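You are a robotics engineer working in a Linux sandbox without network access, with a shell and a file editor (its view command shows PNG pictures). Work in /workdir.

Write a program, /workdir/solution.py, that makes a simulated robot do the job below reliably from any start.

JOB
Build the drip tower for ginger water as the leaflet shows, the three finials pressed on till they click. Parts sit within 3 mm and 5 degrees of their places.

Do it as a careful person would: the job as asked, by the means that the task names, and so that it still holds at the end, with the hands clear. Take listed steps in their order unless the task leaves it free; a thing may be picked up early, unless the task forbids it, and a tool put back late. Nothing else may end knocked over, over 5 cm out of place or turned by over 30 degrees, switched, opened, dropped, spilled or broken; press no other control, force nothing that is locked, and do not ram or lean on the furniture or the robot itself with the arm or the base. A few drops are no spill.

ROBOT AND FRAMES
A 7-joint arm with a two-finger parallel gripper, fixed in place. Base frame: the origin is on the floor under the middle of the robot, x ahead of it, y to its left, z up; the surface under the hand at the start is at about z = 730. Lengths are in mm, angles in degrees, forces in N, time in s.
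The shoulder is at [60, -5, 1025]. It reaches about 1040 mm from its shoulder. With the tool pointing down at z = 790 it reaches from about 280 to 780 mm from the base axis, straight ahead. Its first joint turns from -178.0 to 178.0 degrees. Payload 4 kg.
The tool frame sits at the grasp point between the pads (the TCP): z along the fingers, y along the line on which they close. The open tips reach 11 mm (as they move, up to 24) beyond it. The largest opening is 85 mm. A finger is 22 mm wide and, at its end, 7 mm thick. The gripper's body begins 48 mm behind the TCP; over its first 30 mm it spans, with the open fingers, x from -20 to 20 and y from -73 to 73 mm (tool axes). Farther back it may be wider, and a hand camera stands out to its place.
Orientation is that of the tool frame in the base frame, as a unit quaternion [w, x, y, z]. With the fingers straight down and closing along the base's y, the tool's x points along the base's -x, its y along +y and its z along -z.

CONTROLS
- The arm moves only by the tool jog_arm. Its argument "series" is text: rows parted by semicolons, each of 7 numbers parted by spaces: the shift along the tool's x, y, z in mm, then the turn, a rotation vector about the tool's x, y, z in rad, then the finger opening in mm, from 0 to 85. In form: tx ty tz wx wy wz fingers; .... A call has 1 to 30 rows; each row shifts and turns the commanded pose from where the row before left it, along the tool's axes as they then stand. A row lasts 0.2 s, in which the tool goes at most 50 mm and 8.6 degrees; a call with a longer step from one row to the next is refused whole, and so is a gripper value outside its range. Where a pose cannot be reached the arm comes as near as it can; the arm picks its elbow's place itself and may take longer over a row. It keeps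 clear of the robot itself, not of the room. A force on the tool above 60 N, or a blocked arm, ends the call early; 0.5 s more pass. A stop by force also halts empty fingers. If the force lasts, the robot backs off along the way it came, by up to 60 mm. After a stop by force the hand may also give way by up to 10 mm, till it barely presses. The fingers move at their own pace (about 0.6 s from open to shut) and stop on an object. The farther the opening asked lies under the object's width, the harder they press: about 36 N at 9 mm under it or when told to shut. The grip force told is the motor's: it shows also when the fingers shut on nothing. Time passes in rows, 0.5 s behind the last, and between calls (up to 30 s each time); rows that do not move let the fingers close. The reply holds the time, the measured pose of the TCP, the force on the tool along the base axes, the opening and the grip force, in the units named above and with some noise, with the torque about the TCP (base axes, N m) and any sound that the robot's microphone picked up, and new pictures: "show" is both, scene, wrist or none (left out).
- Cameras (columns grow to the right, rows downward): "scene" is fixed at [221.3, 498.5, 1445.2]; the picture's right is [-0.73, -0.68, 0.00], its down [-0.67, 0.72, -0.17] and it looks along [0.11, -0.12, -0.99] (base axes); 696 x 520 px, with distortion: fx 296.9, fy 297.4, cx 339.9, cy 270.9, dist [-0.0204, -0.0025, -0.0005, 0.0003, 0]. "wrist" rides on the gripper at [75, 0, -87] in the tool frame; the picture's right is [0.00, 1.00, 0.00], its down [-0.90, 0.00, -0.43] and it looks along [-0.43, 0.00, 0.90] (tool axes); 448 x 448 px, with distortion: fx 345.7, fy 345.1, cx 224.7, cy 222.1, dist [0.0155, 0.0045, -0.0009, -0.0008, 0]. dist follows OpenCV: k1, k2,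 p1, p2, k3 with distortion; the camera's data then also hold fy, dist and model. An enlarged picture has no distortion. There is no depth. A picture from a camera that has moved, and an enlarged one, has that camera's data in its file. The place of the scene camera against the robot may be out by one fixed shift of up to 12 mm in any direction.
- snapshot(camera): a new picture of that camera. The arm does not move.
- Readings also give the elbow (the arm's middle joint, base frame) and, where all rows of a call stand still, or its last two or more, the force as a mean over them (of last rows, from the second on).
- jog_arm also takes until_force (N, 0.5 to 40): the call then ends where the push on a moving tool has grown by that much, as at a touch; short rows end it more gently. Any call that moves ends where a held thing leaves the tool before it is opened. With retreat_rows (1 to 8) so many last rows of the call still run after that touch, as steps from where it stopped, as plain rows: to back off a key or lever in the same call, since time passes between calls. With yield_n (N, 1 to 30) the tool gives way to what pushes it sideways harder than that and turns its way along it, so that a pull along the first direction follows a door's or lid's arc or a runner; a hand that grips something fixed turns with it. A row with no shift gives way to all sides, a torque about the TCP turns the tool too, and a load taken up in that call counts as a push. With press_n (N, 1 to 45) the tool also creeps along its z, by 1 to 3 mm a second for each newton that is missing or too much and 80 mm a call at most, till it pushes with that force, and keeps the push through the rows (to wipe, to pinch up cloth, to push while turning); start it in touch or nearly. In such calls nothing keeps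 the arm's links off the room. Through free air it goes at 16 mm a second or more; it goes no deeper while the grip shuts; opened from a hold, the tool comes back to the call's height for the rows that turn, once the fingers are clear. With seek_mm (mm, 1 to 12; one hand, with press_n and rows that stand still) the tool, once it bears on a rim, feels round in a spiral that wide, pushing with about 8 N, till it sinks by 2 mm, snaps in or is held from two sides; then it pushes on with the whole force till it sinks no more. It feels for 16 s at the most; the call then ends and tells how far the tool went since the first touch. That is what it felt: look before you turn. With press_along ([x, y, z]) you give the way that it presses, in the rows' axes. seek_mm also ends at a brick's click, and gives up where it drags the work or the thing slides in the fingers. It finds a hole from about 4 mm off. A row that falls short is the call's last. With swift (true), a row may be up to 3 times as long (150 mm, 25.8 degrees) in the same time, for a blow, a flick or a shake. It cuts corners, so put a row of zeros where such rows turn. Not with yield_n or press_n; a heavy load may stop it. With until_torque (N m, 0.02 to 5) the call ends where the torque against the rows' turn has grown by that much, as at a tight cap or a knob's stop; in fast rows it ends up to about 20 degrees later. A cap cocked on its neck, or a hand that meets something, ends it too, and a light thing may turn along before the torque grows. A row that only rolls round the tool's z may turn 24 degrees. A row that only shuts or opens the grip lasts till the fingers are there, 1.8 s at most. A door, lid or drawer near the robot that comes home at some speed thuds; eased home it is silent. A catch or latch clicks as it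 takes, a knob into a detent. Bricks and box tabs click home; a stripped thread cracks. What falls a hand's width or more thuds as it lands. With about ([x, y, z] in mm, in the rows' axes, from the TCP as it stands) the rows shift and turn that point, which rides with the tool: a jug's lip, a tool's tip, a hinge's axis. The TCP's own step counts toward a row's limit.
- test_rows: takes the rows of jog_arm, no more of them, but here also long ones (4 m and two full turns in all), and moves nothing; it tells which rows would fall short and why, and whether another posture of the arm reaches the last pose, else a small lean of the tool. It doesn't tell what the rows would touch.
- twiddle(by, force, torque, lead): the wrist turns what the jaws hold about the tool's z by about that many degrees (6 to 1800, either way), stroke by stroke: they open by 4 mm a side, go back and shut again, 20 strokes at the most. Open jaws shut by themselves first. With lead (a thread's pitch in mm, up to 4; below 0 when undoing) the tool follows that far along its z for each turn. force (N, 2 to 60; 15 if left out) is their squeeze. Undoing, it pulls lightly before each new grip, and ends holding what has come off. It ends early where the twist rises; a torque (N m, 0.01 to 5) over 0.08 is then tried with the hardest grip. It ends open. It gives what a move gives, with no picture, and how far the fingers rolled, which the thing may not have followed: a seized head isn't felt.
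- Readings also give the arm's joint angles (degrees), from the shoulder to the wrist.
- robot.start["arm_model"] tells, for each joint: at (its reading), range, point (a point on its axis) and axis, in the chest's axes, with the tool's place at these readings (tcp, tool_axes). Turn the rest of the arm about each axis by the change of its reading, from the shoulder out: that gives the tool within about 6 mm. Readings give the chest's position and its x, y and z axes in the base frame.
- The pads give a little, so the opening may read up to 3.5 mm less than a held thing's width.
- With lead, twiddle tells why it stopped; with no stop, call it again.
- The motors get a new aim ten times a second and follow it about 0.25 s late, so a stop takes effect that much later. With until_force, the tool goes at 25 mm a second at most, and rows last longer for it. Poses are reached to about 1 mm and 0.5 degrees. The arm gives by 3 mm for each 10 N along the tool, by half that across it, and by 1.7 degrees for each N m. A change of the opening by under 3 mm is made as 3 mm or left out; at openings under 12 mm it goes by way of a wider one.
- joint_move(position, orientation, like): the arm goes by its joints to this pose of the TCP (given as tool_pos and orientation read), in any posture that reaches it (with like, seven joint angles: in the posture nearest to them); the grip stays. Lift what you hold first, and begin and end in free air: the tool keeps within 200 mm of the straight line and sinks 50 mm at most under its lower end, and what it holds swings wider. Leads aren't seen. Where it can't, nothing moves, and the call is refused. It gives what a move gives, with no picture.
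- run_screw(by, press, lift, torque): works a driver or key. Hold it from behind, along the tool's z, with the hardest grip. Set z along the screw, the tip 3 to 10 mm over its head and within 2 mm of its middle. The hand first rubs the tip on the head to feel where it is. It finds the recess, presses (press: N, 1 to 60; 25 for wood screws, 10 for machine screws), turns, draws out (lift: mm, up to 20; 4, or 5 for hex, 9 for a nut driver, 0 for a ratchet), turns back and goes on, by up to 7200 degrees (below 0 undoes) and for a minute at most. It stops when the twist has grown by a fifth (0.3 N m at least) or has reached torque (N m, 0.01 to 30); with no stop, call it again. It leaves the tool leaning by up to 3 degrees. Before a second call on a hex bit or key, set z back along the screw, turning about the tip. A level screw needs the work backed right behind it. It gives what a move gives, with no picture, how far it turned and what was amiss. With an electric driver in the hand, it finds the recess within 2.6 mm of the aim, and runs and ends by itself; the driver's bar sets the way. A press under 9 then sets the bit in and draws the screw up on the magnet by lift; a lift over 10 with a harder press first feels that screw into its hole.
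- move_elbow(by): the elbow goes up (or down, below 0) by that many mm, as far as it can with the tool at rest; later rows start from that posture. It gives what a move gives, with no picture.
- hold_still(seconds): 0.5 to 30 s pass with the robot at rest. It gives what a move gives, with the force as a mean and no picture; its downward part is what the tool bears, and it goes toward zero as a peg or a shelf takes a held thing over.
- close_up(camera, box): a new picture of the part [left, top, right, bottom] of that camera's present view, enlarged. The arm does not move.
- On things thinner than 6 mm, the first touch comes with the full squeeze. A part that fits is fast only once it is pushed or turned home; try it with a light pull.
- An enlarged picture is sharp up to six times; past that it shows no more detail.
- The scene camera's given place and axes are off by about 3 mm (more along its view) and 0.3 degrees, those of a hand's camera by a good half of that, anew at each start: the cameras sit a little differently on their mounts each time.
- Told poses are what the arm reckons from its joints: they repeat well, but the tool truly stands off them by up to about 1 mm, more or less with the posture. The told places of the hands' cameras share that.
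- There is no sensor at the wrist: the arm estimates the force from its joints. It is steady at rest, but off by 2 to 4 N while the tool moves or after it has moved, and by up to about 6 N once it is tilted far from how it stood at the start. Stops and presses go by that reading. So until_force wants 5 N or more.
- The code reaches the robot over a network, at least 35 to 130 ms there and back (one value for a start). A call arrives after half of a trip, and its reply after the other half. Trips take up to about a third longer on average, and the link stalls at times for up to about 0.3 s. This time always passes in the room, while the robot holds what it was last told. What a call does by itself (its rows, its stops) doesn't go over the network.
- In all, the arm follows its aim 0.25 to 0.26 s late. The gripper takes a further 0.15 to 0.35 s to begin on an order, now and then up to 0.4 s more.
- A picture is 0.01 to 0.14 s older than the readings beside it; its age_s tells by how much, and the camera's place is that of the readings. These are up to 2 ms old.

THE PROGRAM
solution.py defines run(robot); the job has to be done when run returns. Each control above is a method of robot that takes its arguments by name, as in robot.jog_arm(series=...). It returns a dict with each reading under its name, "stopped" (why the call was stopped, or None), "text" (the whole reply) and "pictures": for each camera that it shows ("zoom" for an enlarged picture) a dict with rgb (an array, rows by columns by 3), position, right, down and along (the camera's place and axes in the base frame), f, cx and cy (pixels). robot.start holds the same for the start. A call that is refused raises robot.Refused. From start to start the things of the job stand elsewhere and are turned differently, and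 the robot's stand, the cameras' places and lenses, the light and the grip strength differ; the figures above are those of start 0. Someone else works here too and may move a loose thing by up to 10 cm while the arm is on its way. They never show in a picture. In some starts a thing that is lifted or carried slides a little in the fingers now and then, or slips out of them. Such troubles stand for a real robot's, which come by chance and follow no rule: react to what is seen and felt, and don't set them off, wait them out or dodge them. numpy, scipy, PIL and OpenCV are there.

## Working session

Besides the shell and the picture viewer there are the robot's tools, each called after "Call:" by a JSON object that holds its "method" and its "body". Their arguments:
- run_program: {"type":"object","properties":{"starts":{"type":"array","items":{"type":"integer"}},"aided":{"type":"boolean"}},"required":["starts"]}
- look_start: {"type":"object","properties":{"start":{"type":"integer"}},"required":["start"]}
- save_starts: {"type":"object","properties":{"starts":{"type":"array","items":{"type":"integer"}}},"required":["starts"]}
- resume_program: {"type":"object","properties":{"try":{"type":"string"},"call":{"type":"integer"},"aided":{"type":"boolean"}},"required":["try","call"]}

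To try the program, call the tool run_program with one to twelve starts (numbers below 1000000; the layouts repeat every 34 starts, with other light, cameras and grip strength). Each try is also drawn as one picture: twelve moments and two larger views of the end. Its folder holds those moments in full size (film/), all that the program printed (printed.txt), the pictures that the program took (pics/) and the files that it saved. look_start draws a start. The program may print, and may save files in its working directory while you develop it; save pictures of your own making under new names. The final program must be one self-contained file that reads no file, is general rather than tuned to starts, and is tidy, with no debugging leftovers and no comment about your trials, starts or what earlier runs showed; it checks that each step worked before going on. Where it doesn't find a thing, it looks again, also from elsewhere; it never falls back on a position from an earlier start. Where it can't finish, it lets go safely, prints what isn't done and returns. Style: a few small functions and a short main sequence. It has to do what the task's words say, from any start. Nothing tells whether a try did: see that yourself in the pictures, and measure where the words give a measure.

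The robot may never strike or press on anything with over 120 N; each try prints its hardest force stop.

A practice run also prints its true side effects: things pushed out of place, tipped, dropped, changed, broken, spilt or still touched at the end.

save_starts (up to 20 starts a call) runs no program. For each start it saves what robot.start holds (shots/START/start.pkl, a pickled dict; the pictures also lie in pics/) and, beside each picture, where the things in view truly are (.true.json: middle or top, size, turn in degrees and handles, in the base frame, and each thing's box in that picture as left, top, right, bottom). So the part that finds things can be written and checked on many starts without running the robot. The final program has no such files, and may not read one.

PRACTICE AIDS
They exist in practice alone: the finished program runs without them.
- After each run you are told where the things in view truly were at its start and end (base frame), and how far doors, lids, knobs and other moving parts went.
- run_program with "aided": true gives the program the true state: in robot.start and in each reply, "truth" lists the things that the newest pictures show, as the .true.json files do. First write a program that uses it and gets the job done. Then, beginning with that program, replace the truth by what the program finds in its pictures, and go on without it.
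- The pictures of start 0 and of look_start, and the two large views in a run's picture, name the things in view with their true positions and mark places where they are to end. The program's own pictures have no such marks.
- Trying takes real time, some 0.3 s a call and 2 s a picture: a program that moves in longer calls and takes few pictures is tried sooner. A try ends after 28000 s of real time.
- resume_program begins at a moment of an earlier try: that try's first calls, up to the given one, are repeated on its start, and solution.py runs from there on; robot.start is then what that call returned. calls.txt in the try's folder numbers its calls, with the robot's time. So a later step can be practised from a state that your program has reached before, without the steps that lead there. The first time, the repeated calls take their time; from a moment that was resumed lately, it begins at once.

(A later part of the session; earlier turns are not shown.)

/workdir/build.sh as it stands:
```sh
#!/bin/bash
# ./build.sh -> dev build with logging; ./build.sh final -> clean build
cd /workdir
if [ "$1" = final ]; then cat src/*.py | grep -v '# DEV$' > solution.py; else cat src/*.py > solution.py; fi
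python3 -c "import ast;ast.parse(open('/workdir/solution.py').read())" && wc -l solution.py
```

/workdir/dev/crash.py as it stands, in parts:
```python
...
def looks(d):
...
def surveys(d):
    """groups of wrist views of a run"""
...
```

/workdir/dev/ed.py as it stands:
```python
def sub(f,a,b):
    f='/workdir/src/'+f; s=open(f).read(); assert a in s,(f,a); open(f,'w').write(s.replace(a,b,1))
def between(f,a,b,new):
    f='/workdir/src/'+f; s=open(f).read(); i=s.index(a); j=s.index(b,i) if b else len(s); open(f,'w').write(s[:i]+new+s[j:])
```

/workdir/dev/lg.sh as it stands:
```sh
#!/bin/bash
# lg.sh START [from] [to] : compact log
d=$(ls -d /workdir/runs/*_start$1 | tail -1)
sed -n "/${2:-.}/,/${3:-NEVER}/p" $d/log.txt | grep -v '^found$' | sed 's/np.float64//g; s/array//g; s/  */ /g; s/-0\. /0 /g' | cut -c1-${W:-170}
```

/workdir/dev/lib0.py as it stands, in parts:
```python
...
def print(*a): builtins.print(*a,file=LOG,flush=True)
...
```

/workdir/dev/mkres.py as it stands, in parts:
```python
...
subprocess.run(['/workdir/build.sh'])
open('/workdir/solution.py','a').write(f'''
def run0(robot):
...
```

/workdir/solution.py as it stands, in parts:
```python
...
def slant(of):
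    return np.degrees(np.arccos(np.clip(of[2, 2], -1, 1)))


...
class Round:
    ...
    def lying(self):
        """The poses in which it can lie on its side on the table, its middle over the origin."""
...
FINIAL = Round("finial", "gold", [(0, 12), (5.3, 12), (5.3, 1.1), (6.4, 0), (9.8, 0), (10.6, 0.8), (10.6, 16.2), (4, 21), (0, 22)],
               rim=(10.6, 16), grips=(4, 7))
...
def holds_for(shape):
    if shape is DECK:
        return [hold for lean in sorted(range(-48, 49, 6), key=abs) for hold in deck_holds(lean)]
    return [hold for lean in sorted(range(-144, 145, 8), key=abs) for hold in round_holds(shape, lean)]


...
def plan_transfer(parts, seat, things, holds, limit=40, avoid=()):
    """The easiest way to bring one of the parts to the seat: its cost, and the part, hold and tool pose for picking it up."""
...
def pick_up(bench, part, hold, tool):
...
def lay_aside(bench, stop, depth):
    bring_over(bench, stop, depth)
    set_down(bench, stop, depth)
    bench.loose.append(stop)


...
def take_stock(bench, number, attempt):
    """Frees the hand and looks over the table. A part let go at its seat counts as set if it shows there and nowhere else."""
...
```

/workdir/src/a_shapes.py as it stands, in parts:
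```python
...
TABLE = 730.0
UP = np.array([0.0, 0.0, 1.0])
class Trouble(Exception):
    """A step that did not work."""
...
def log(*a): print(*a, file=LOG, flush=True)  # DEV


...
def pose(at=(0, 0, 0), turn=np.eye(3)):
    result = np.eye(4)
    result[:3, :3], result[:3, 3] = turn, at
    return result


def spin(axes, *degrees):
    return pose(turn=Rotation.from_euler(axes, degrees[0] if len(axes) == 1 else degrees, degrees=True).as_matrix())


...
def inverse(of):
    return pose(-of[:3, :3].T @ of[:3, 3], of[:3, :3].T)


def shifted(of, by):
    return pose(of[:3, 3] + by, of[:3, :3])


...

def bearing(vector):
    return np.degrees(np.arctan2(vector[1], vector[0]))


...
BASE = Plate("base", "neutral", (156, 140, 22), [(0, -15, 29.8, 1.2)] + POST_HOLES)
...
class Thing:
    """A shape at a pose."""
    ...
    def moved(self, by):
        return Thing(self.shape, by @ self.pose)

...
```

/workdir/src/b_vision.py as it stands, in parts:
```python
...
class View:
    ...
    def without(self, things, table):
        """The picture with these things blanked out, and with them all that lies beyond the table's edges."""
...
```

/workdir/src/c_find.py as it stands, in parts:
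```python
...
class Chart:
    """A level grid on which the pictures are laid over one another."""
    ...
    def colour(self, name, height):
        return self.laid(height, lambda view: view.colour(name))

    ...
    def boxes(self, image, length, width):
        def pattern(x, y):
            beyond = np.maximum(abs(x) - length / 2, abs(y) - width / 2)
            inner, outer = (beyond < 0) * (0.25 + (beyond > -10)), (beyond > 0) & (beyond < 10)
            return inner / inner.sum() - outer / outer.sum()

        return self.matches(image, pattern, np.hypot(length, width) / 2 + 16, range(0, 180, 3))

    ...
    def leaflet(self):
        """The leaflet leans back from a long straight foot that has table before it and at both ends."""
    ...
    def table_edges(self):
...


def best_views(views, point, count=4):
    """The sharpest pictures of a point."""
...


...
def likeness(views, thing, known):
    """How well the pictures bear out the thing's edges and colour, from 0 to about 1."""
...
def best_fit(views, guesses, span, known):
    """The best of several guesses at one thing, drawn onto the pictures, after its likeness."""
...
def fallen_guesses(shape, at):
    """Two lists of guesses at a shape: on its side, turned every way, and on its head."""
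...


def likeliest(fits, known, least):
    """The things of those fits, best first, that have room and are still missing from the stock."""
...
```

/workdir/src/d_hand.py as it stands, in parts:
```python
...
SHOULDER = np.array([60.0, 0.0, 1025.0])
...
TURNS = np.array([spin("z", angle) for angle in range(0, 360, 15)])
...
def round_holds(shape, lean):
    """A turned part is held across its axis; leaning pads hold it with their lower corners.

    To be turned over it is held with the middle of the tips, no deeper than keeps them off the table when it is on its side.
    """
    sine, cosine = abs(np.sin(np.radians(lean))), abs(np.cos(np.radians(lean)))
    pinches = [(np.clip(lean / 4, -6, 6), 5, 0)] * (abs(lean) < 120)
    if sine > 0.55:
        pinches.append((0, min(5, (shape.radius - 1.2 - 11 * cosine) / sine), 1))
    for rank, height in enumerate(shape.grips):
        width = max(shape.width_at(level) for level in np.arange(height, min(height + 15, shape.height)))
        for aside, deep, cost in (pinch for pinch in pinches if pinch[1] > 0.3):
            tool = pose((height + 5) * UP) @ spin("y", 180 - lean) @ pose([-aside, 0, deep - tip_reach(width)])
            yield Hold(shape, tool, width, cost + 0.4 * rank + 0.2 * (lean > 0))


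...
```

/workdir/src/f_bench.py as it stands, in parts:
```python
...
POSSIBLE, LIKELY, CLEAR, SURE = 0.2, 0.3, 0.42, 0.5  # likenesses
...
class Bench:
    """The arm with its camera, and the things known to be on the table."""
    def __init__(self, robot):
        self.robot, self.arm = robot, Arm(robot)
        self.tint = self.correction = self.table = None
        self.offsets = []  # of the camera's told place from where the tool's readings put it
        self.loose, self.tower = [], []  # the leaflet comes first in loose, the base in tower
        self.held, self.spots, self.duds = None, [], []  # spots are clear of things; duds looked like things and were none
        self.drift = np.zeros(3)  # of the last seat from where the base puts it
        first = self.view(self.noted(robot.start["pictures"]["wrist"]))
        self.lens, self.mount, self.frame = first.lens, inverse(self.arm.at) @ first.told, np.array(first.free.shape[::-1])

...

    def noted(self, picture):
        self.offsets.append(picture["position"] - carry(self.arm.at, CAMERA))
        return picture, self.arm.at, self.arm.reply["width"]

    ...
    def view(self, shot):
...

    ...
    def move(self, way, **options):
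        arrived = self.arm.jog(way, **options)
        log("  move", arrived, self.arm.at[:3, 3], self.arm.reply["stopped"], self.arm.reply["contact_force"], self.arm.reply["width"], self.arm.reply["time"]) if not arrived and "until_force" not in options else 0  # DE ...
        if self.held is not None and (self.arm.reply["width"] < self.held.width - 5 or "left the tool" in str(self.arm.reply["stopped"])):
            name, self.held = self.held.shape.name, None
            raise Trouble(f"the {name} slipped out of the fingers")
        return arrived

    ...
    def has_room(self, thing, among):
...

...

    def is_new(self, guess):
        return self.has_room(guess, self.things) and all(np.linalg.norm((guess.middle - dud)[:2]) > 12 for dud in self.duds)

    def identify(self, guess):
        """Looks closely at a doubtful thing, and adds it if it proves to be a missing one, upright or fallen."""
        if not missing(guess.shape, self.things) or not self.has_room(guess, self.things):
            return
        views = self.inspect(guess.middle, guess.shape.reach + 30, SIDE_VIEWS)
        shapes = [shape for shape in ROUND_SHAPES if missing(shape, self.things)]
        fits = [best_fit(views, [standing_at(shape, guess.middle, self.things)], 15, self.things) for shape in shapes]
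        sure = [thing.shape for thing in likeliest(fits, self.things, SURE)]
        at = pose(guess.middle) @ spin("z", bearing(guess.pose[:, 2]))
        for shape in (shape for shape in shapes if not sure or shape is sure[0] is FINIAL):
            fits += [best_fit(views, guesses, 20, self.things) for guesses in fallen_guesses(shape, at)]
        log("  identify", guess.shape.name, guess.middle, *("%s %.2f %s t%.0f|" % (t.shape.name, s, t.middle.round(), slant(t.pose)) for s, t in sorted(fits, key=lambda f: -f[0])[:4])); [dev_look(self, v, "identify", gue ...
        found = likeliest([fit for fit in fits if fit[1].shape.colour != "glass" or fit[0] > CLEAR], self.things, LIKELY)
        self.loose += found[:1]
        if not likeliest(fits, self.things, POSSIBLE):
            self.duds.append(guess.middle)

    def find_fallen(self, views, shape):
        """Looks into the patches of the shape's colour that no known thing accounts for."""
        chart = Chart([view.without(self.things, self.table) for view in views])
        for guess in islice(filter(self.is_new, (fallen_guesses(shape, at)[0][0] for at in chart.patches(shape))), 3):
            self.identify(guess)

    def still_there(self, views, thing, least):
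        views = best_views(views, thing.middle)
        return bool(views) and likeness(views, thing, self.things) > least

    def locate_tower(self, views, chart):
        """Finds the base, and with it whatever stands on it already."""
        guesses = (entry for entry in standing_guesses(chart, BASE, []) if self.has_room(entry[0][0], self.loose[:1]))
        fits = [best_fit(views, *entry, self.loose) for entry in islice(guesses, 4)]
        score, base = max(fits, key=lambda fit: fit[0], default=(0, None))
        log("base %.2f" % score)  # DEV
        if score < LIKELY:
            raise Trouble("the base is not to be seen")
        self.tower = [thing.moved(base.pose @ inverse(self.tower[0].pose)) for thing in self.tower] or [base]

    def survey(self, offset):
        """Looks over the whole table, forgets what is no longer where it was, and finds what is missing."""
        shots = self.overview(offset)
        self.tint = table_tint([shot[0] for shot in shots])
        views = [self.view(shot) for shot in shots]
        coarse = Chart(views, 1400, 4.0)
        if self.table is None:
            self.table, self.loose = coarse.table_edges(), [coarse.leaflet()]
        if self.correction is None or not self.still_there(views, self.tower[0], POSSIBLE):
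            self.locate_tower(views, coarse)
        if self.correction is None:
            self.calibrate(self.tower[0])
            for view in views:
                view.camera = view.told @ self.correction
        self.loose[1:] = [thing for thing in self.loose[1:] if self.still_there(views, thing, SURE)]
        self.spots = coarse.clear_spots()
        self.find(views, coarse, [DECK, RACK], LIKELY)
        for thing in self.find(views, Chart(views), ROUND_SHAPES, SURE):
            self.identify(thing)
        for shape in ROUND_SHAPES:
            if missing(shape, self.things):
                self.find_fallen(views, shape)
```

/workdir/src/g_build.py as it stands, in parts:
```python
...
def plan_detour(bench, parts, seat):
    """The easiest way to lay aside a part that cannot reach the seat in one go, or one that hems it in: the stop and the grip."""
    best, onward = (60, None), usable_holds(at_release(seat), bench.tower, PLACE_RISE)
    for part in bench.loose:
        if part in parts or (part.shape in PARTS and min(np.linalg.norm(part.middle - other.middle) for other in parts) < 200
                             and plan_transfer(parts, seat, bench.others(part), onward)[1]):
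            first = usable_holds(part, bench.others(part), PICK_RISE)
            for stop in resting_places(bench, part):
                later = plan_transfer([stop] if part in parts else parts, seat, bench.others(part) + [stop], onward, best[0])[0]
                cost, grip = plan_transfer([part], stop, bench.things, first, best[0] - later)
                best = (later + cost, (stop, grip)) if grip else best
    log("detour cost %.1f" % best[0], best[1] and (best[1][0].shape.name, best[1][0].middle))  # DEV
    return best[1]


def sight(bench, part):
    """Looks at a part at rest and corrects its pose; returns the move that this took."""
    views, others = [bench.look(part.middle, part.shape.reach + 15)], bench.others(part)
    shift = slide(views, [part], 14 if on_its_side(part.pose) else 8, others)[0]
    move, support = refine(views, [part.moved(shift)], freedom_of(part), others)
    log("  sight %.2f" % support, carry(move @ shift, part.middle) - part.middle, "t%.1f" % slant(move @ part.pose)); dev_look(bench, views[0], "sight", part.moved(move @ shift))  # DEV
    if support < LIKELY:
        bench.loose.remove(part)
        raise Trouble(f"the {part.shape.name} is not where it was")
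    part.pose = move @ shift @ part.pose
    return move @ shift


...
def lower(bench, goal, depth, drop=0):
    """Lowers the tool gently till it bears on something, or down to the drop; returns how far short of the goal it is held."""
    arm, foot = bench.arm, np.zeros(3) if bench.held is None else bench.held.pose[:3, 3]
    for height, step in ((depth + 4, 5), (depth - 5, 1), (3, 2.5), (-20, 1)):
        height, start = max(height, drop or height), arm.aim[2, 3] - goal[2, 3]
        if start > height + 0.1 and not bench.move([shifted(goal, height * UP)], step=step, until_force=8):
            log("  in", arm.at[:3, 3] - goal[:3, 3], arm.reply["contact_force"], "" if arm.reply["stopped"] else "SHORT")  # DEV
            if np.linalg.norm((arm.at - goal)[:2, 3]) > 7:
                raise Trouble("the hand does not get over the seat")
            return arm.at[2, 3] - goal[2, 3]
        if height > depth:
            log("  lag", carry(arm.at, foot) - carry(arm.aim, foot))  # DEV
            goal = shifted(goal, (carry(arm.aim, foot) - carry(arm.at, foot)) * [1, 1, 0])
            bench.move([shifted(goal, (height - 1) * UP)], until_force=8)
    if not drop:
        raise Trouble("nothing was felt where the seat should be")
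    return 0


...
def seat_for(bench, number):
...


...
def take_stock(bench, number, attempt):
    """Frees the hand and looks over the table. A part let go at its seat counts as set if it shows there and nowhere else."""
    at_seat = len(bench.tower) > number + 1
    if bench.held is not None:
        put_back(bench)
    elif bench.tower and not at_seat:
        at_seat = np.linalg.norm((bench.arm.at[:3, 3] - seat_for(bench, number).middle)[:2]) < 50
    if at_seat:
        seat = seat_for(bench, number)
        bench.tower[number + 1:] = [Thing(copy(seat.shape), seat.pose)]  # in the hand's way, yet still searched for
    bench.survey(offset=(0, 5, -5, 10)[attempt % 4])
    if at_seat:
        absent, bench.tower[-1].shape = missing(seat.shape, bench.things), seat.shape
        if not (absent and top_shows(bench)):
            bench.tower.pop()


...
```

Call:
{"method": "resume_program", "body": {"try": "028_start4", "call": 499}}

```text
start 4: the program ran to its end; ended at 1379 s after 325 calls; force stops 0; side effects: none; picture: runs/031_start4/film.png
truly, at the start (base frame, mm): tower base middle [457.0, 91.0, 741.0], turned -55.0 degrees; pale post middle [244.0, 333.0, 811.0], turned -47.0 degrees; dark post middle [290.0, 376.0, 814.0], turned -47.0 degrees; pale post middle [279.0, 297.0, 811.0], turned -47.0 degrees; dark post middle [324.0, 339.0, 814.0], turned -47.0 degrees; pale post middle [313.0, 260.0, 811.0], turned -47.0 degrees; dark post middle [358.0, 303.0, 814.0], turned -47.0 degrees; tower deck middle [140.0, 473.0, 736.0], turned 52.0 degrees; tower deck middle [562.0, 305.0, 736.0], turned -14.0 degrees; ginger basket middle [541.0, -35.0, 747.0], turned -34.0 degrees; cumin basket middle [940.0, -7.0, 743.0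], turned -95.0 degrees; lemon peel basket middle [801.0, -72.0, 743.0], turned 163.0 degrees; carafe middle [826.0, 59.0, 761.0], turned -82.0 degrees; drip funnel middle [262.0, 174.0, 758.0], turned 34.0 degrees; filter disc middle [643.0, -102.0, 738.0], turned 160.0 degrees; drip valve middle [429.0, 599.0, 754.0], turned 65.0 degrees
truly, at the end (base frame, mm): tower base middle [457.0, 91.0, 741.0], turned -55.0 degrees; pale post middle [494.0, 117.0, 799.0], turned -116.0 degrees; dark post middle [495.0, 118.0, 921.0], turned -116.0 degrees; pale post middle [391.0, 107.0, 799.0], turned -116.0 degrees; dark post middle [391.0, 107.0, 921.0], turned -115.0 degrees; dark post middle [452.0, 23.0, 921.0], turned -86.0 degrees; tower deck middle [457.0, 91.0, 843.0], turned -55.0 degrees; tower deck middle [458.0, 91.0, 977.0], turned -54.0 degrees; ginger basket middle [445.0, 83.0, 888.0], turned -29.0 degrees; cumin basket middle [446.0, 83.0, 912.0], turned -105.0 degrees; lemon peel basket middle [446.0, 83.0, 932.0], turned 168.0 degrees; carafe middle [445.0, 82.0, 779.0], turned -102.0 degrees; drip funnel middle [445.0, 83.0, 849.0], turned 10.0 degrees; drip valve middle [429.0, 599.0, 754.0], turned 65.0 degrees; water tank middle [738.0, 12.0, 758.0], turned 127.0 degrees; tank lid middle [745.0, 161.0, 744.0], turned 171.0 degrees
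Trouble: no grip on the finial leaves the hand room.
Trouble: the tank slipped out of the fingers.
```

```bash
cd /workdir/dev; cat ../runs/031_start4/printed.txt; W=170 ./lg.sh 4 | head -90
```

```text
Trouble: no grip on the finial leaves the hand room.
Trouble: the tank slipped out of the fingers.
 HEARD thud 747.9
found finial 0.52 [ 818. -160. 730.]|
 identify finial [ 818.1 -160.2 741. ] finial 0.73 [ 817. -161. 741.] t0| finial 0.48 [ 816. -160. 741.] t180| finial 0.29 [ 815. -159. 740.] t90| tank 0.19 [ 819. -162. 
 identify finial [707.4 -26.7 741. ] finial 0.60 [709. -28. 741.] t89| finial 0.36 [708. -28. 741.] t0| finial 0.34 [707. -27. 741.] t180| tank 0.22 [726. -27. 763.] t41|
 identify tank [736. 8. 758.9] tank 0.49 [733. 14. 759.] t91| tank 0.17 [735. 8. 767.] t0| tank 0.17 [737. 6. 767.] t180|
== finial 877.9
plan cost 1.5
pick finial [ 817.2 -160.7 741. ] tilt 16 lean 16 [ 1.3 0. 31.2]
 sight 0.85 [0 -0.3 0 ] t0.0
 sight 0.85 [-0.2 0.1 0 ] t0.0
 sight 0.87 [ 0. -0.2 0 ] t0.0
 width 20.9 22 [-0.6 0.3 0.3]
 hold #2 0.97 0.97 0.94 0.88 [-0.3 0.3 -0.1] [0 0. -0.] foot [-0.3 0.3 -0.1] w 20.9
 hold #2 0.89 0.88 0.88 0.85 [ 0.2 0 0.1] [ 0. 0 0.] foot [ 0.2 0 0.1] w 20.9
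 seat 0.56 [ 0.8 -0.2 0. ] drift [ 0.8 -0.2 0. ]
 lag [ 0. 0. -0.2]
 in [ 0.3 -0.1 1.4] [0.0, -1.2, 1.2] 
 lag [ 0.5 0.1 -0.1]
 in [0.2 0.2 1.5] [-0.7, -1.5, 2.9] 
 HEARD snap 932.7
 pressed 0 [ 1.3 0.7 -0.2] 10.3 [-2.6, -1.4, 23.6] True
 placed 0.84 [ 1.1 -0.4 0.3] t0.5 c0.99
== finial 936.3
plan cost 14.0
detour cost 60.0 None
plan cost 25.0
detour cost 60.0 None
plan cost 40.0
detour cost 60.0 None
plan cost 40.0
detour cost 60.0 None
TROUBLE no grip on the finial leaves the hand room 936.3 [ 389.4 108.2 1079.7]
 identify finial [707.6 -26.4 741. ] finial 0.62 [708. -28. 741.] t89| finial 0.34 [707. -27. 741.] t180| finial 0.33 [708. -28. 741.] t0| tank 0.21 [726. -19. 764.] t44|
 identify tank [732. 19.4 767. ] tank 0.53 [733. 14. 759.] t90| tank 0.18 [740. 7. 767.] t180| tank 0.16 [736. 11. 767.] t0|
plan cost 14.0
detour cost 14.6 ('tank', ([602. , -62. , 759.3]))
pick tank [733. 13.7 759.3] tilt 2 lean 88 [14. 0. 65.5]
 sight 0.48 [-0.6 0.4 -0.3] t88.7
 sight 0.55 [0.1 0.2 0. ] t88.5
 sight 0.54 [-0.2 -0.8 0.4] t88.6
 width 56.6 58 [ 0. -0.5 -0.6]
TROUBLE the tank slipped out of the fingers 1121.4 [750.1 -7.7 798.5]
 identify finial [707.6 -26.7 741. ] finial 0.61 [708. -28. 741.] t89| finial 0.36 [708. -28. 741.] t0| finial 0.34 [707. -27. 741.] t180| tank 0.20 [726. -15. 763.] t43|
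 identify tank [ 97.5 291.8 767. ] tank 0.22 [ 83. 283. 759.] t92| tank 0.12 [ 77. 276. 767.] t0| tank 0.10 [ 75. 280. 767.] t180|
 identify tank [876. 274. 758.9] tank 0.20 [854. 295. 759.] t84| tank 0.09 [889. 270. 767.] t0| tank 0.04 [888. 266. 767.] t180|
 identify tank [392. 800. 758.9] tank 0.09 [386. 794. 767.] t180| tank 0.09 [377. 790. 759.] t95| tank 0.04 [378. 787. 767.] t0|
 identify tank [388. 782. 758.9] tank 0.11 [385. 797. 767.] t180| tank 0.10 [384. 790. 764.] t40| tank 0.10 [385. 790. 767.] t0|
plan cost 12.3
pick finial [708.1 -28.3 741.3] tilt 49 lean 40 [14.4 0. 29.1]
 sight 0.86 [ 0.1 -1.2 -0.6] t89.2
 sight 0.93 [ 0.1 1.7 -0.1] t89.9
 sight 0.75 [0.1 0.3 0.1] t89.2
 width 20.9 22 [-0.7 0. -0.4]
 hold #2 0.85 0.85 0.85 0.84 [0.6 0.4 0.5] [0. 0. 0.] foot [0.6 0.4 0.5] w 20.9
 hold #2 0.86 0.86 0.86 0.69 [-0.4 0. -0.2] [0. 0. 0.] foot [-0.4 0. -0.2] w 20.9
 seat 0.78 [-0.1 0 0. ] drift [ 0.7 -0.3 0. ]
 lag [-0.1 0.1 0.2]
 in [ 1.2 -0.4 1.3] [-1.8, -0.1, 2.9] 
 lag [ 0.4 -0.2 -0.1]
 HEARD snap 1372.9
 in [1.3 0.2 0.2] [1.2, -0.5, 0.5] 
 pressed 0 [0.8 0.4 0.2] 0.0 [1.2, -0.5, 0.5] True
 placed 0.81 [ 0.6 0.3 -0.2] t0.3 c0.98
```

```bash
cd /workdir/dev; python3 - <<'E'
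from ed import *
sub('d_hand.py','''    pinches = [(np.clip(lean / 4, -6, 6), 5, 0)] * (abs(lean) < 120)
    if sine > 0.55:
        pinches.append((0, min(5, (shape.radius - 1.2 - 11 * cosine) / sine), 1))
''','''    pinches = [(np.clip(lean / 4, -6, 6), 5, 0)] * (abs(lean) < 75)
    if sine > 0.55:
        pinches.append((0, min(12 * sine ** 2, (shape.radius - 11 * cosine - 2.5 * sine ** 2) / sine), 1))
''')
sub('f_bench.py','''        self.held, self.spots, self.duds = None, [], []  # spots are clear of things; duds looked like things and were none
''','''        self.held, self.last_seen = None, {}
        self.spots, self.duds = [], []  # places that are clear, and places that only looked like a part
''')
sub('f_bench.py','''    def noted(self''','''    def forget(self, thing):
        self.loose.remove(thing)
        self.last_seen[thing.shape] = thing.middle

    def noted(self''')
sub('f_bench.py','''            name, self.held = self.held.shape.name, None
            raise Trouble(f"the {name} slipped out of the fingers")
''','''            shape, self.held = self.held.shape, None
            self.last_seen[shape] = self.arm.at[:3, 3]
            raise Trouble(f"the {shape.name} slipped out of the fingers")
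''')
sub('f_bench.py','''        if not likeliest(fits, self.things, POSSIBLE):
            self.duds''','''        if not likeliest(fits, self.things, LIKELY):
            self.duds''')
between('f_bench.py','    def is_new','    def identify','')
between('f_bench.py','    def find_fallen','    def still_there','''    def find_fallen(self, views, shape):
        """Looks into the patches of the shape's colour that no known thing accounts for, first near where it was last seen."""
        patches = Chart([view.without(self.things, self.table) for view in views]).patches(shape)
        guesses = [fallen_guesses(shape, at)[0][0] for at in islice(patches, 40)]
        near = [guess for guess in guesses if apart(guess.middle, self.last_seen.get(shape, SHOULDER)) < 140]
        for group, count in ((near, 2), (guesses, 3)):
            fresh = (guess for guess in group if self.has_room(guess, self.things) and all(apart(guess.middle, dud) > 20 for dud in self.duds))
            for guess in islice(fresh, count):
                self.identify(guess)

''')
sub('a_shapes.py','''def bearing(vector)''','''def apart(point, other):
    return np.linalg.norm((point - other)[:2])


def bearing(vector)''')
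sub('f_bench.py','''        self.loose[1:] = [thing for thing in self.loose[1:] if self.still_there(views, thing, SURE)]
''','''        for thing in [thing for thing in self.loose[1:] if not self.still_there(views, thing, SURE)]:
            self.forget(thing)
''')
sub('g_build.py','''        bench.loose.remove(part)
        raise Trouble''','''        bench.forget(part)
        raise Trouble''')
sub('g_build.py','''    bench.loose.remove(part)
    bench.held =''','''    bench.forget(part)
    bench.held =''')
sub('g_build.py','np.linalg.norm((bench.arm.at[:3, 3] - seat_for(bench, number).middle)[:2]) < 50','apart(bench.arm.at[:3, 3], seat_for(bench, number).middle) < 50')
sub('g_build.py','np.linalg.norm((arm.at - goal)[:2, 3]) > 7','apart(arm.at[:3, 3], goal[:3, 3]) > 7')
sub('g_build.py','min(np.linalg.norm(part.middle - other.middle) for other in parts)','min(apart(part.middle, other.middle) for other in parts)')
between('f_bench.py','    def locate_tower','    def survey','''    def top_plate(self):
        return [thing for thing in self.tower if isinstance(thing.shape, Plate)][-1]

    def locate_tower(self, views, chart):
        """Finds the tower by its highest plate, which at first is the base."""
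        plate = self.top_plate() if self.tower else Thing(BASE, pose(TABLE * UP))
        height = plate.pose[2, 3]
        places = chart.boxes(chart.colour(plate.shape.colour, height + plate.shape.height), *plate.shape.size[:2])
        guesses = ([Thing(plate.shape, shifted(at, (height - TABLE) * UP) @ turn) for turn in TURNS[::6]] for at in places)
        fits = [best_fit(views, group, 8, self.loose) for group in islice((group for group in guesses if self.has_room(group[0], self.loose[:1])), 4)]
        score, seen = max(fits, key=lambda fit: fit[0], default=(0, None))
        log("base %.2f" % score)  # DEV
        if score < LIKELY:
            raise Trouble("the base is not to be seen")
        level = pose([*seen.pose[:2, 3], height]) @ spin("z", bearing(seen.pose[:, 0]))
        self.tower = [thing.moved(level @ inverse(plate.pose)) for thing in self.tower or [plate]]

''')
sub('f_bench.py','not self.still_there(views, self.tower[0], POSSIBLE)','not self.still_there(views, self.top_plate(), LIKELY)')
E
grep -n "def standing_guesses" -A 16 ../src/c_find.py
cat > t32.py <<'E'
from crash import *
import data; data.LOG=sys.stdout
for name in sys.argv[1:]:
    d='/workdir/runs/'+name; L=looks(d); S=surveys(d); b=Bench.__new__(Bench)
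    V=S[0](); c=Chart(V,1400,4.0); b.table,b.loose,b.tower=c.table_edges(),[c.leaflet()],[]
    b.locate_tower(V,c); t=L[-1]['tower'][0]; print(name,len(S),b.tower[0].middle-t.middle,'%.1f'%(bearing(b.tower[0].pose[:,0])-bearing(t.pose[:,0])),'leaflet',b.loose[0].middle-L[-1]['loose'][0].middle)
    if len(S)>2:
      for k in (-2,-1):
        V=S[k](); b.tower=L[-1]['tower']; p=b.top_plate(); bv=best_views(V,p.middle)
        print('  still',len(V),len(bv),bv and likeness(bv,p,b.things))
        b.locate_tower(V,Chart(V,1400,4.0)); print('  ',b.tower[0].middle-t.middle,'%.1f'%(bearing(b.tower[0].pose[:,0])-bearing(t.pose[:,0])))
E
timeout 550 python3 t32.py 028_start4 028_start10 028_start7 028_start6 028_start11 028_start12
```

```text
157:def standing_guesses(chart, shape, known):
158-    """Yields the guesses at one thing after the other, each with the span over which to slide them."""
159-    if isinstance(shape, Plate):
160-        lifts, turns = ((0, 11), range(0, 360, 90)) if shape is DECK else ((0,), (0, 180))
161-        for at in chart.boxes(chart.colour(shape.colour, TABLE + shape.height), *shape.size[:2]):
162-            yield [Thing(shape, shifted(at, lift * UP) @ spin("z", turn)) for turn in turns for lift in lifts], 8
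163-    elif shape in POSTS:
164-        for rack in (thing for thing in known if thing.shape is RACK):
165-            for spot in carry(rack.pose, RACK_PLACES):
166-                yield [standing_at(shape, spot, known)], 7
167-    if isinstance(shape, Round):
168-        for spot in chart.rims(shape):
169-            yield [standing_at(shape, spot, known)], 4
170-
171-
172-def fallen_guesses(shape, at):
173-    """Two lists of guesses at a shape: on its side, turned every way, and on its head."""
base 0.57
028_start4 14 [ 0.  -0.5  0. ] 0.1 leaflet [-2.  0.  0.]
  still 16 2 0.6081210907945593
base 0.43
   [-0.3  0.6 -0. ] -0.7
  still 16 2 0.051766837625020025
base 0.52
   [-23.7  10.1  -0. ] -17.9
base 0.59
028_start10 10 [ 0.4  1.6 -0. ] 0.4 leaflet [ 2. -4.  0.]
  still 16 3 0.6294634810872626
base 0.49
   [ 0.2  1.2 -0. ] 0.2
  still 16 3 0.5567598490465118
base 0.42
   [ 0.1  1.3 -0. ] -0.0
base 0.64
028_start7 12 [0.4 0.5 0. ] -0.1 leaflet [2. 0. 0.]
  still 16 1 0.6127131133973179
base 0.56
   [ 0.8  0.6 -0. ] -0.4
  still 16 1 0.6156635654599025
base 0.58
   [ 0.1  0.8 -0. ] -0.7
base 0.68
028_start6 2 [1.2 0.7 0. ] -0.0 leaflet [-2.  0.  0.]
base 0.66
028_start11 1 [-0.1  0.6 -0. ] 0.1 leaflet [2. 0. 0.]
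base 0.59
028_start12 1 [ 0.1  0.8 -0. ] -0.0 leaflet [6. 0. 0.]
```

```bash
cd /workdir/dev; python3 mkres.py 028_start4 0 19; python3 - <<'E'
s=open('/workdir/solution.py').read()
s=s.replace('''    for number in range(15, 19):''','''    part = [t for t in bench.loose if t.shape is FINIAL and slant(t.pose) < 15][0]
    for rest, spots in ((FINIAL.lying()[0], bench.spots), (pose(752 * UP) @ spin("x", 180), bench.spots[::-1])):
        stops = [Thing(FINIAL, pose(spot) @ turn @ rest) for spot, _ in spots for turn in TURNS[::6]]
        stop, grip = next((s, g) for s in stops for g in [plan_transfer([part], s, bench.things, holds_for(FINIAL), 18)[1]] if g)
        pick_up(bench, *grip); lay_aside(bench, stop, 10); part = stop
    bench.forget(part); take_stock(bench, 15, 2)
    for number in range(15, 19):''')
open('/workdir/solution.py','w').write(s)
E
```

```text
1544 solution.py
15
```

Call:
{"method": "resume_program", "body": {"try": "028_start4", "call": 499}}

```text
start 4: the program crashed; ended at 896 s after 85 calls; force stops 0; side effects: none; picture: runs/032_start4/film.png
truly, at the start (base frame, mm): tower base middle [457.0, 91.0, 741.0], turned -55.0 degrees; pale post middle [244.0, 333.0, 811.0], turned -47.0 degrees; dark post middle [290.0, 376.0, 814.0], turned -47.0 degrees; pale post middle [279.0, 297.0, 811.0], turned -47.0 degrees; dark post middle [324.0, 339.0, 814.0], turned -47.0 degrees; pale post middle [313.0, 260.0, 811.0], turned -47.0 degrees; dark post middle [358.0, 303.0, 814.0], turned -47.0 degrees; tower deck middle [140.0, 473.0, 736.0], turned 52.0 degrees; tower deck middle [562.0, 305.0, 736.0], turned -14.0 degrees; ginger basket middle [541.0, -35.0, 747.0], turned -34.0 degrees; cumin basket middle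 [940.0, -7.0, 743.0], turned -95.0 degrees; lemon peel basket middle [801.0, -72.0, 743.0], turned 163.0 degrees; carafe middle [826.0, 59.0, 761.0], turned -82.0 degrees; drip funnel middle [262.0, 174.0, 758.0], turned 34.0 degrees; filter disc middle [643.0, -102.0, 738.0], turned 160.0 degrees; drip valve middle [429.0, 599.0, 754.0], turned 65.0 degrees
truly, at the end (base frame, mm): tower base middle [457.0, 91.0, 741.0], turned -55.0 degrees; pale post middle [494.0, 117.0, 799.0], turned -116.0 degrees; pale post middle [391.0, 107.0, 799.0], turned -116.0 degrees; dark post middle [392.0, 107.0, 921.0], turned -115.0 degrees; tower deck middle [457.0, 91.0, 843.0], turned -55.0 degrees; carafe middle [445.0, 82.0, 779.0], turned -102.0 degrees; drip funnel middle [445.0, 83.0, 849.0], turned 10.0 degrees; drip valve middle [429.0, 599.0, 754.0], turned 65.0 degrees; water tank middle [733.0, 12.0, 758.0], turned -145.0 degrees; tank lid middle [745.0, 161.0, 744.0], turned 171.0 degrees; finial middle [366.0, 497.0, 742.0], turned 33.0 degrees; parts holder middle [327.0, 294.0, 747.0], turned -47.0 degrees; shelf rest middle [417.0, 420.0, 736.0], turned -47.0 degrees; lid middle [382.0, 806.0, 837.0], turned -33.0 degrees; tea tin middle [382.0, 806.0, 786.0], turned -33.0 degrees
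Traceback (most recent call last):
  File "solution.py", line 1535, in run
    try: run0(robot)  # DEV
         ~~~~^^^^^^^
  File "solution.py", line 1558, in run0
    pick_up(bench, *grip); lay_aside(bench, stop, 10); part = stop
                           ~~~~~~~~~^^^^^^^^^^^^^^^^^
  File "solution.py", line 1375, in lay_aside
    bring_over(bench, stop, depth)
    ~~~~~~~~~~^^^^^^^^^^^^^^^^^^^^
  File "solution.py", line 1313, in bring_over
    bench.travel(shifted(tool, PLACE_RISE * UP))
    ~~~~~~~~~~~~^^^^^^^^^^^^^^^^^^^^^^^^^^^^^^^^
  File "solution.py", line 1032, in travel
    if not (self.arm.settle(down[0]) or arrived) or not self.move(down[1:]):
                                                        ~~~~~~~~~^^^^^^^^^^
  File "solution.py", line 1026, in move
    raise Trouble(f"the {shape.name} slipped out of the fingers")
<run_path>.Trouble: the finial slipped out of the fingers
```

```bash
cd /workdir/dev; W=170 ./lg.sh 4 | grep -v "lag\|seat" | head -120
```

```text
 HEARD thud 747.9
 identify finial [708. -26.4 741. ] finial 0.61 [708. -28. 741.] t89| finial 0.35 [707. -27. 741.] t180| finial 0.33 [708. -28. 741.] t0| tank 0.23 [727. -18. 763.] t44|
 identify tank [736. 8. 758.9] tank 0.49 [733. 14. 758.] t91| tank 0.19 [738. 6. 767.] t180| tank 0.15 [740. 6. 767.] t0|
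pick finial [ 817.6 -161.1 741. ] tilt 40 lean 40 [14.2 0. 28.9]
 sight 0.84 [-0.6 0.6 0 ] t0.0
 sight 0.83 [-0.2 0. 0 ] t0.0
 sight 0.88 [-0.2 -0.3 0 ] t0.0
 width 20.9 22 [-0.3 -0.2 -0.2]
 hold #2 0.95 0.95 0.88 0.88 [0.2 0.2 0.4] [0. 0. 0.] foot [0.2 0.2 0.4] w 20.9
 HEARD thud 895.9
 move False [131.4 497.3 885.1] stopped in row 7: the held thing left the tool; the commanded pose is now the measured one [-0.7, 0.3, 2.0] 0.0 895.9
```

```bash
cd /workdir/dev; python3 - <<'E'
import re,glob
for f in sorted(glob.glob('../runs/02[678]_*/log.txt')):
    out=[]; n=0; name=''
    for l in open(f):
        if l.startswith('pick'): n+=1; name=' '.join(l.split('[')[0].split()[1:]); k=0
        m=re.match(r'  hold #\d (?:\S+ )+?\[(.*?)\] \[(.*?)\] foot',l)
        if m:
            d=[float(x) for x in m[1].split()]; r=[float(x) for x in m[2].split()]; k+=1
            if (sum(x*x for x in d)**.5>3.5 or max(map(abs,r))>5): out.append('%d%s/%d(%.0f,%.0f r%.0f)'%(n,name[:5],k,d[0],d[2],r[1]))
        if 'slipped' in l: out.append('%d%s OUT'%(n,name[:5]))
    print(f.split('/')[2],n,' '.join(out)[:260])
E
```

```text
026_start1 21 14deck/2(-6,5 r-6)
026_start17 15 14deck/1(6,2 r2)
026_start18 21 
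026_start26 21 
026_start33 23 13lemon/2(1,0 r-7) 17deck/2(2,-4 r-3)
026_start8 18 
027_start17 21 14deck/1(7,2 r2)
027_start2 20 
027_start26 22 
027_start3 20 
027_start4 19 8ginge OUT 10cumin/1(-3,4 r1)
027_start8 21 17finia OUT
028_start10 6 
028_start11 20 14deck/1(-4,-1 r0)
028_start12 20 
028_start4 24 1caraf/2(-3,6 r-0) 16finia OUT 17finia/2(6,-7 r0) 18finia/2(6,-8 r0) 19finia/2(6,-6 r0) 20finia/4(6,-7 r-0) 21finia/4(6,-8 r-0) 23finia/1(0,-4 r0)
028_start6 21 
028_start7 22 10cumin/2(-5,1 r-3) 16finia OUT 17finia/1(2,-4 r0) 18finia/3(-1,5 r-0) 19finia/11(3,-2 r-0) 19finia/17(-4,4 r-0) 22finia OUT
```

```bash
cd /workdir && cat build.sh && wc -l src/*.py && ls runs | tail -8
```

```text
#!/bin/bash
# ./build.sh -> dev build with logging; ./build.sh final -> clean build
cd /workdir
if [ "$1" = final ]; then cat src/*.py | grep -v '# DEV$' > solution.py; else cat src/*.py > solution.py; fi
python3 -c "import ast;ast.parse(open('/workdir/solution.py').read())" && wc -l solution.py
  291 src/a_shapes.py
  210 src/b_vision.py
  190 src/c_find.py
  195 src/d_hand.py
   55 src/e_arm.py
  232 src/f_bench.py
  353 src/g_build.py
   18 src/h_dev.py
 1544 total
028_start12
028_start4
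028_start6
028_start7
029_start4
030_start4
031_start4
032_start4
```

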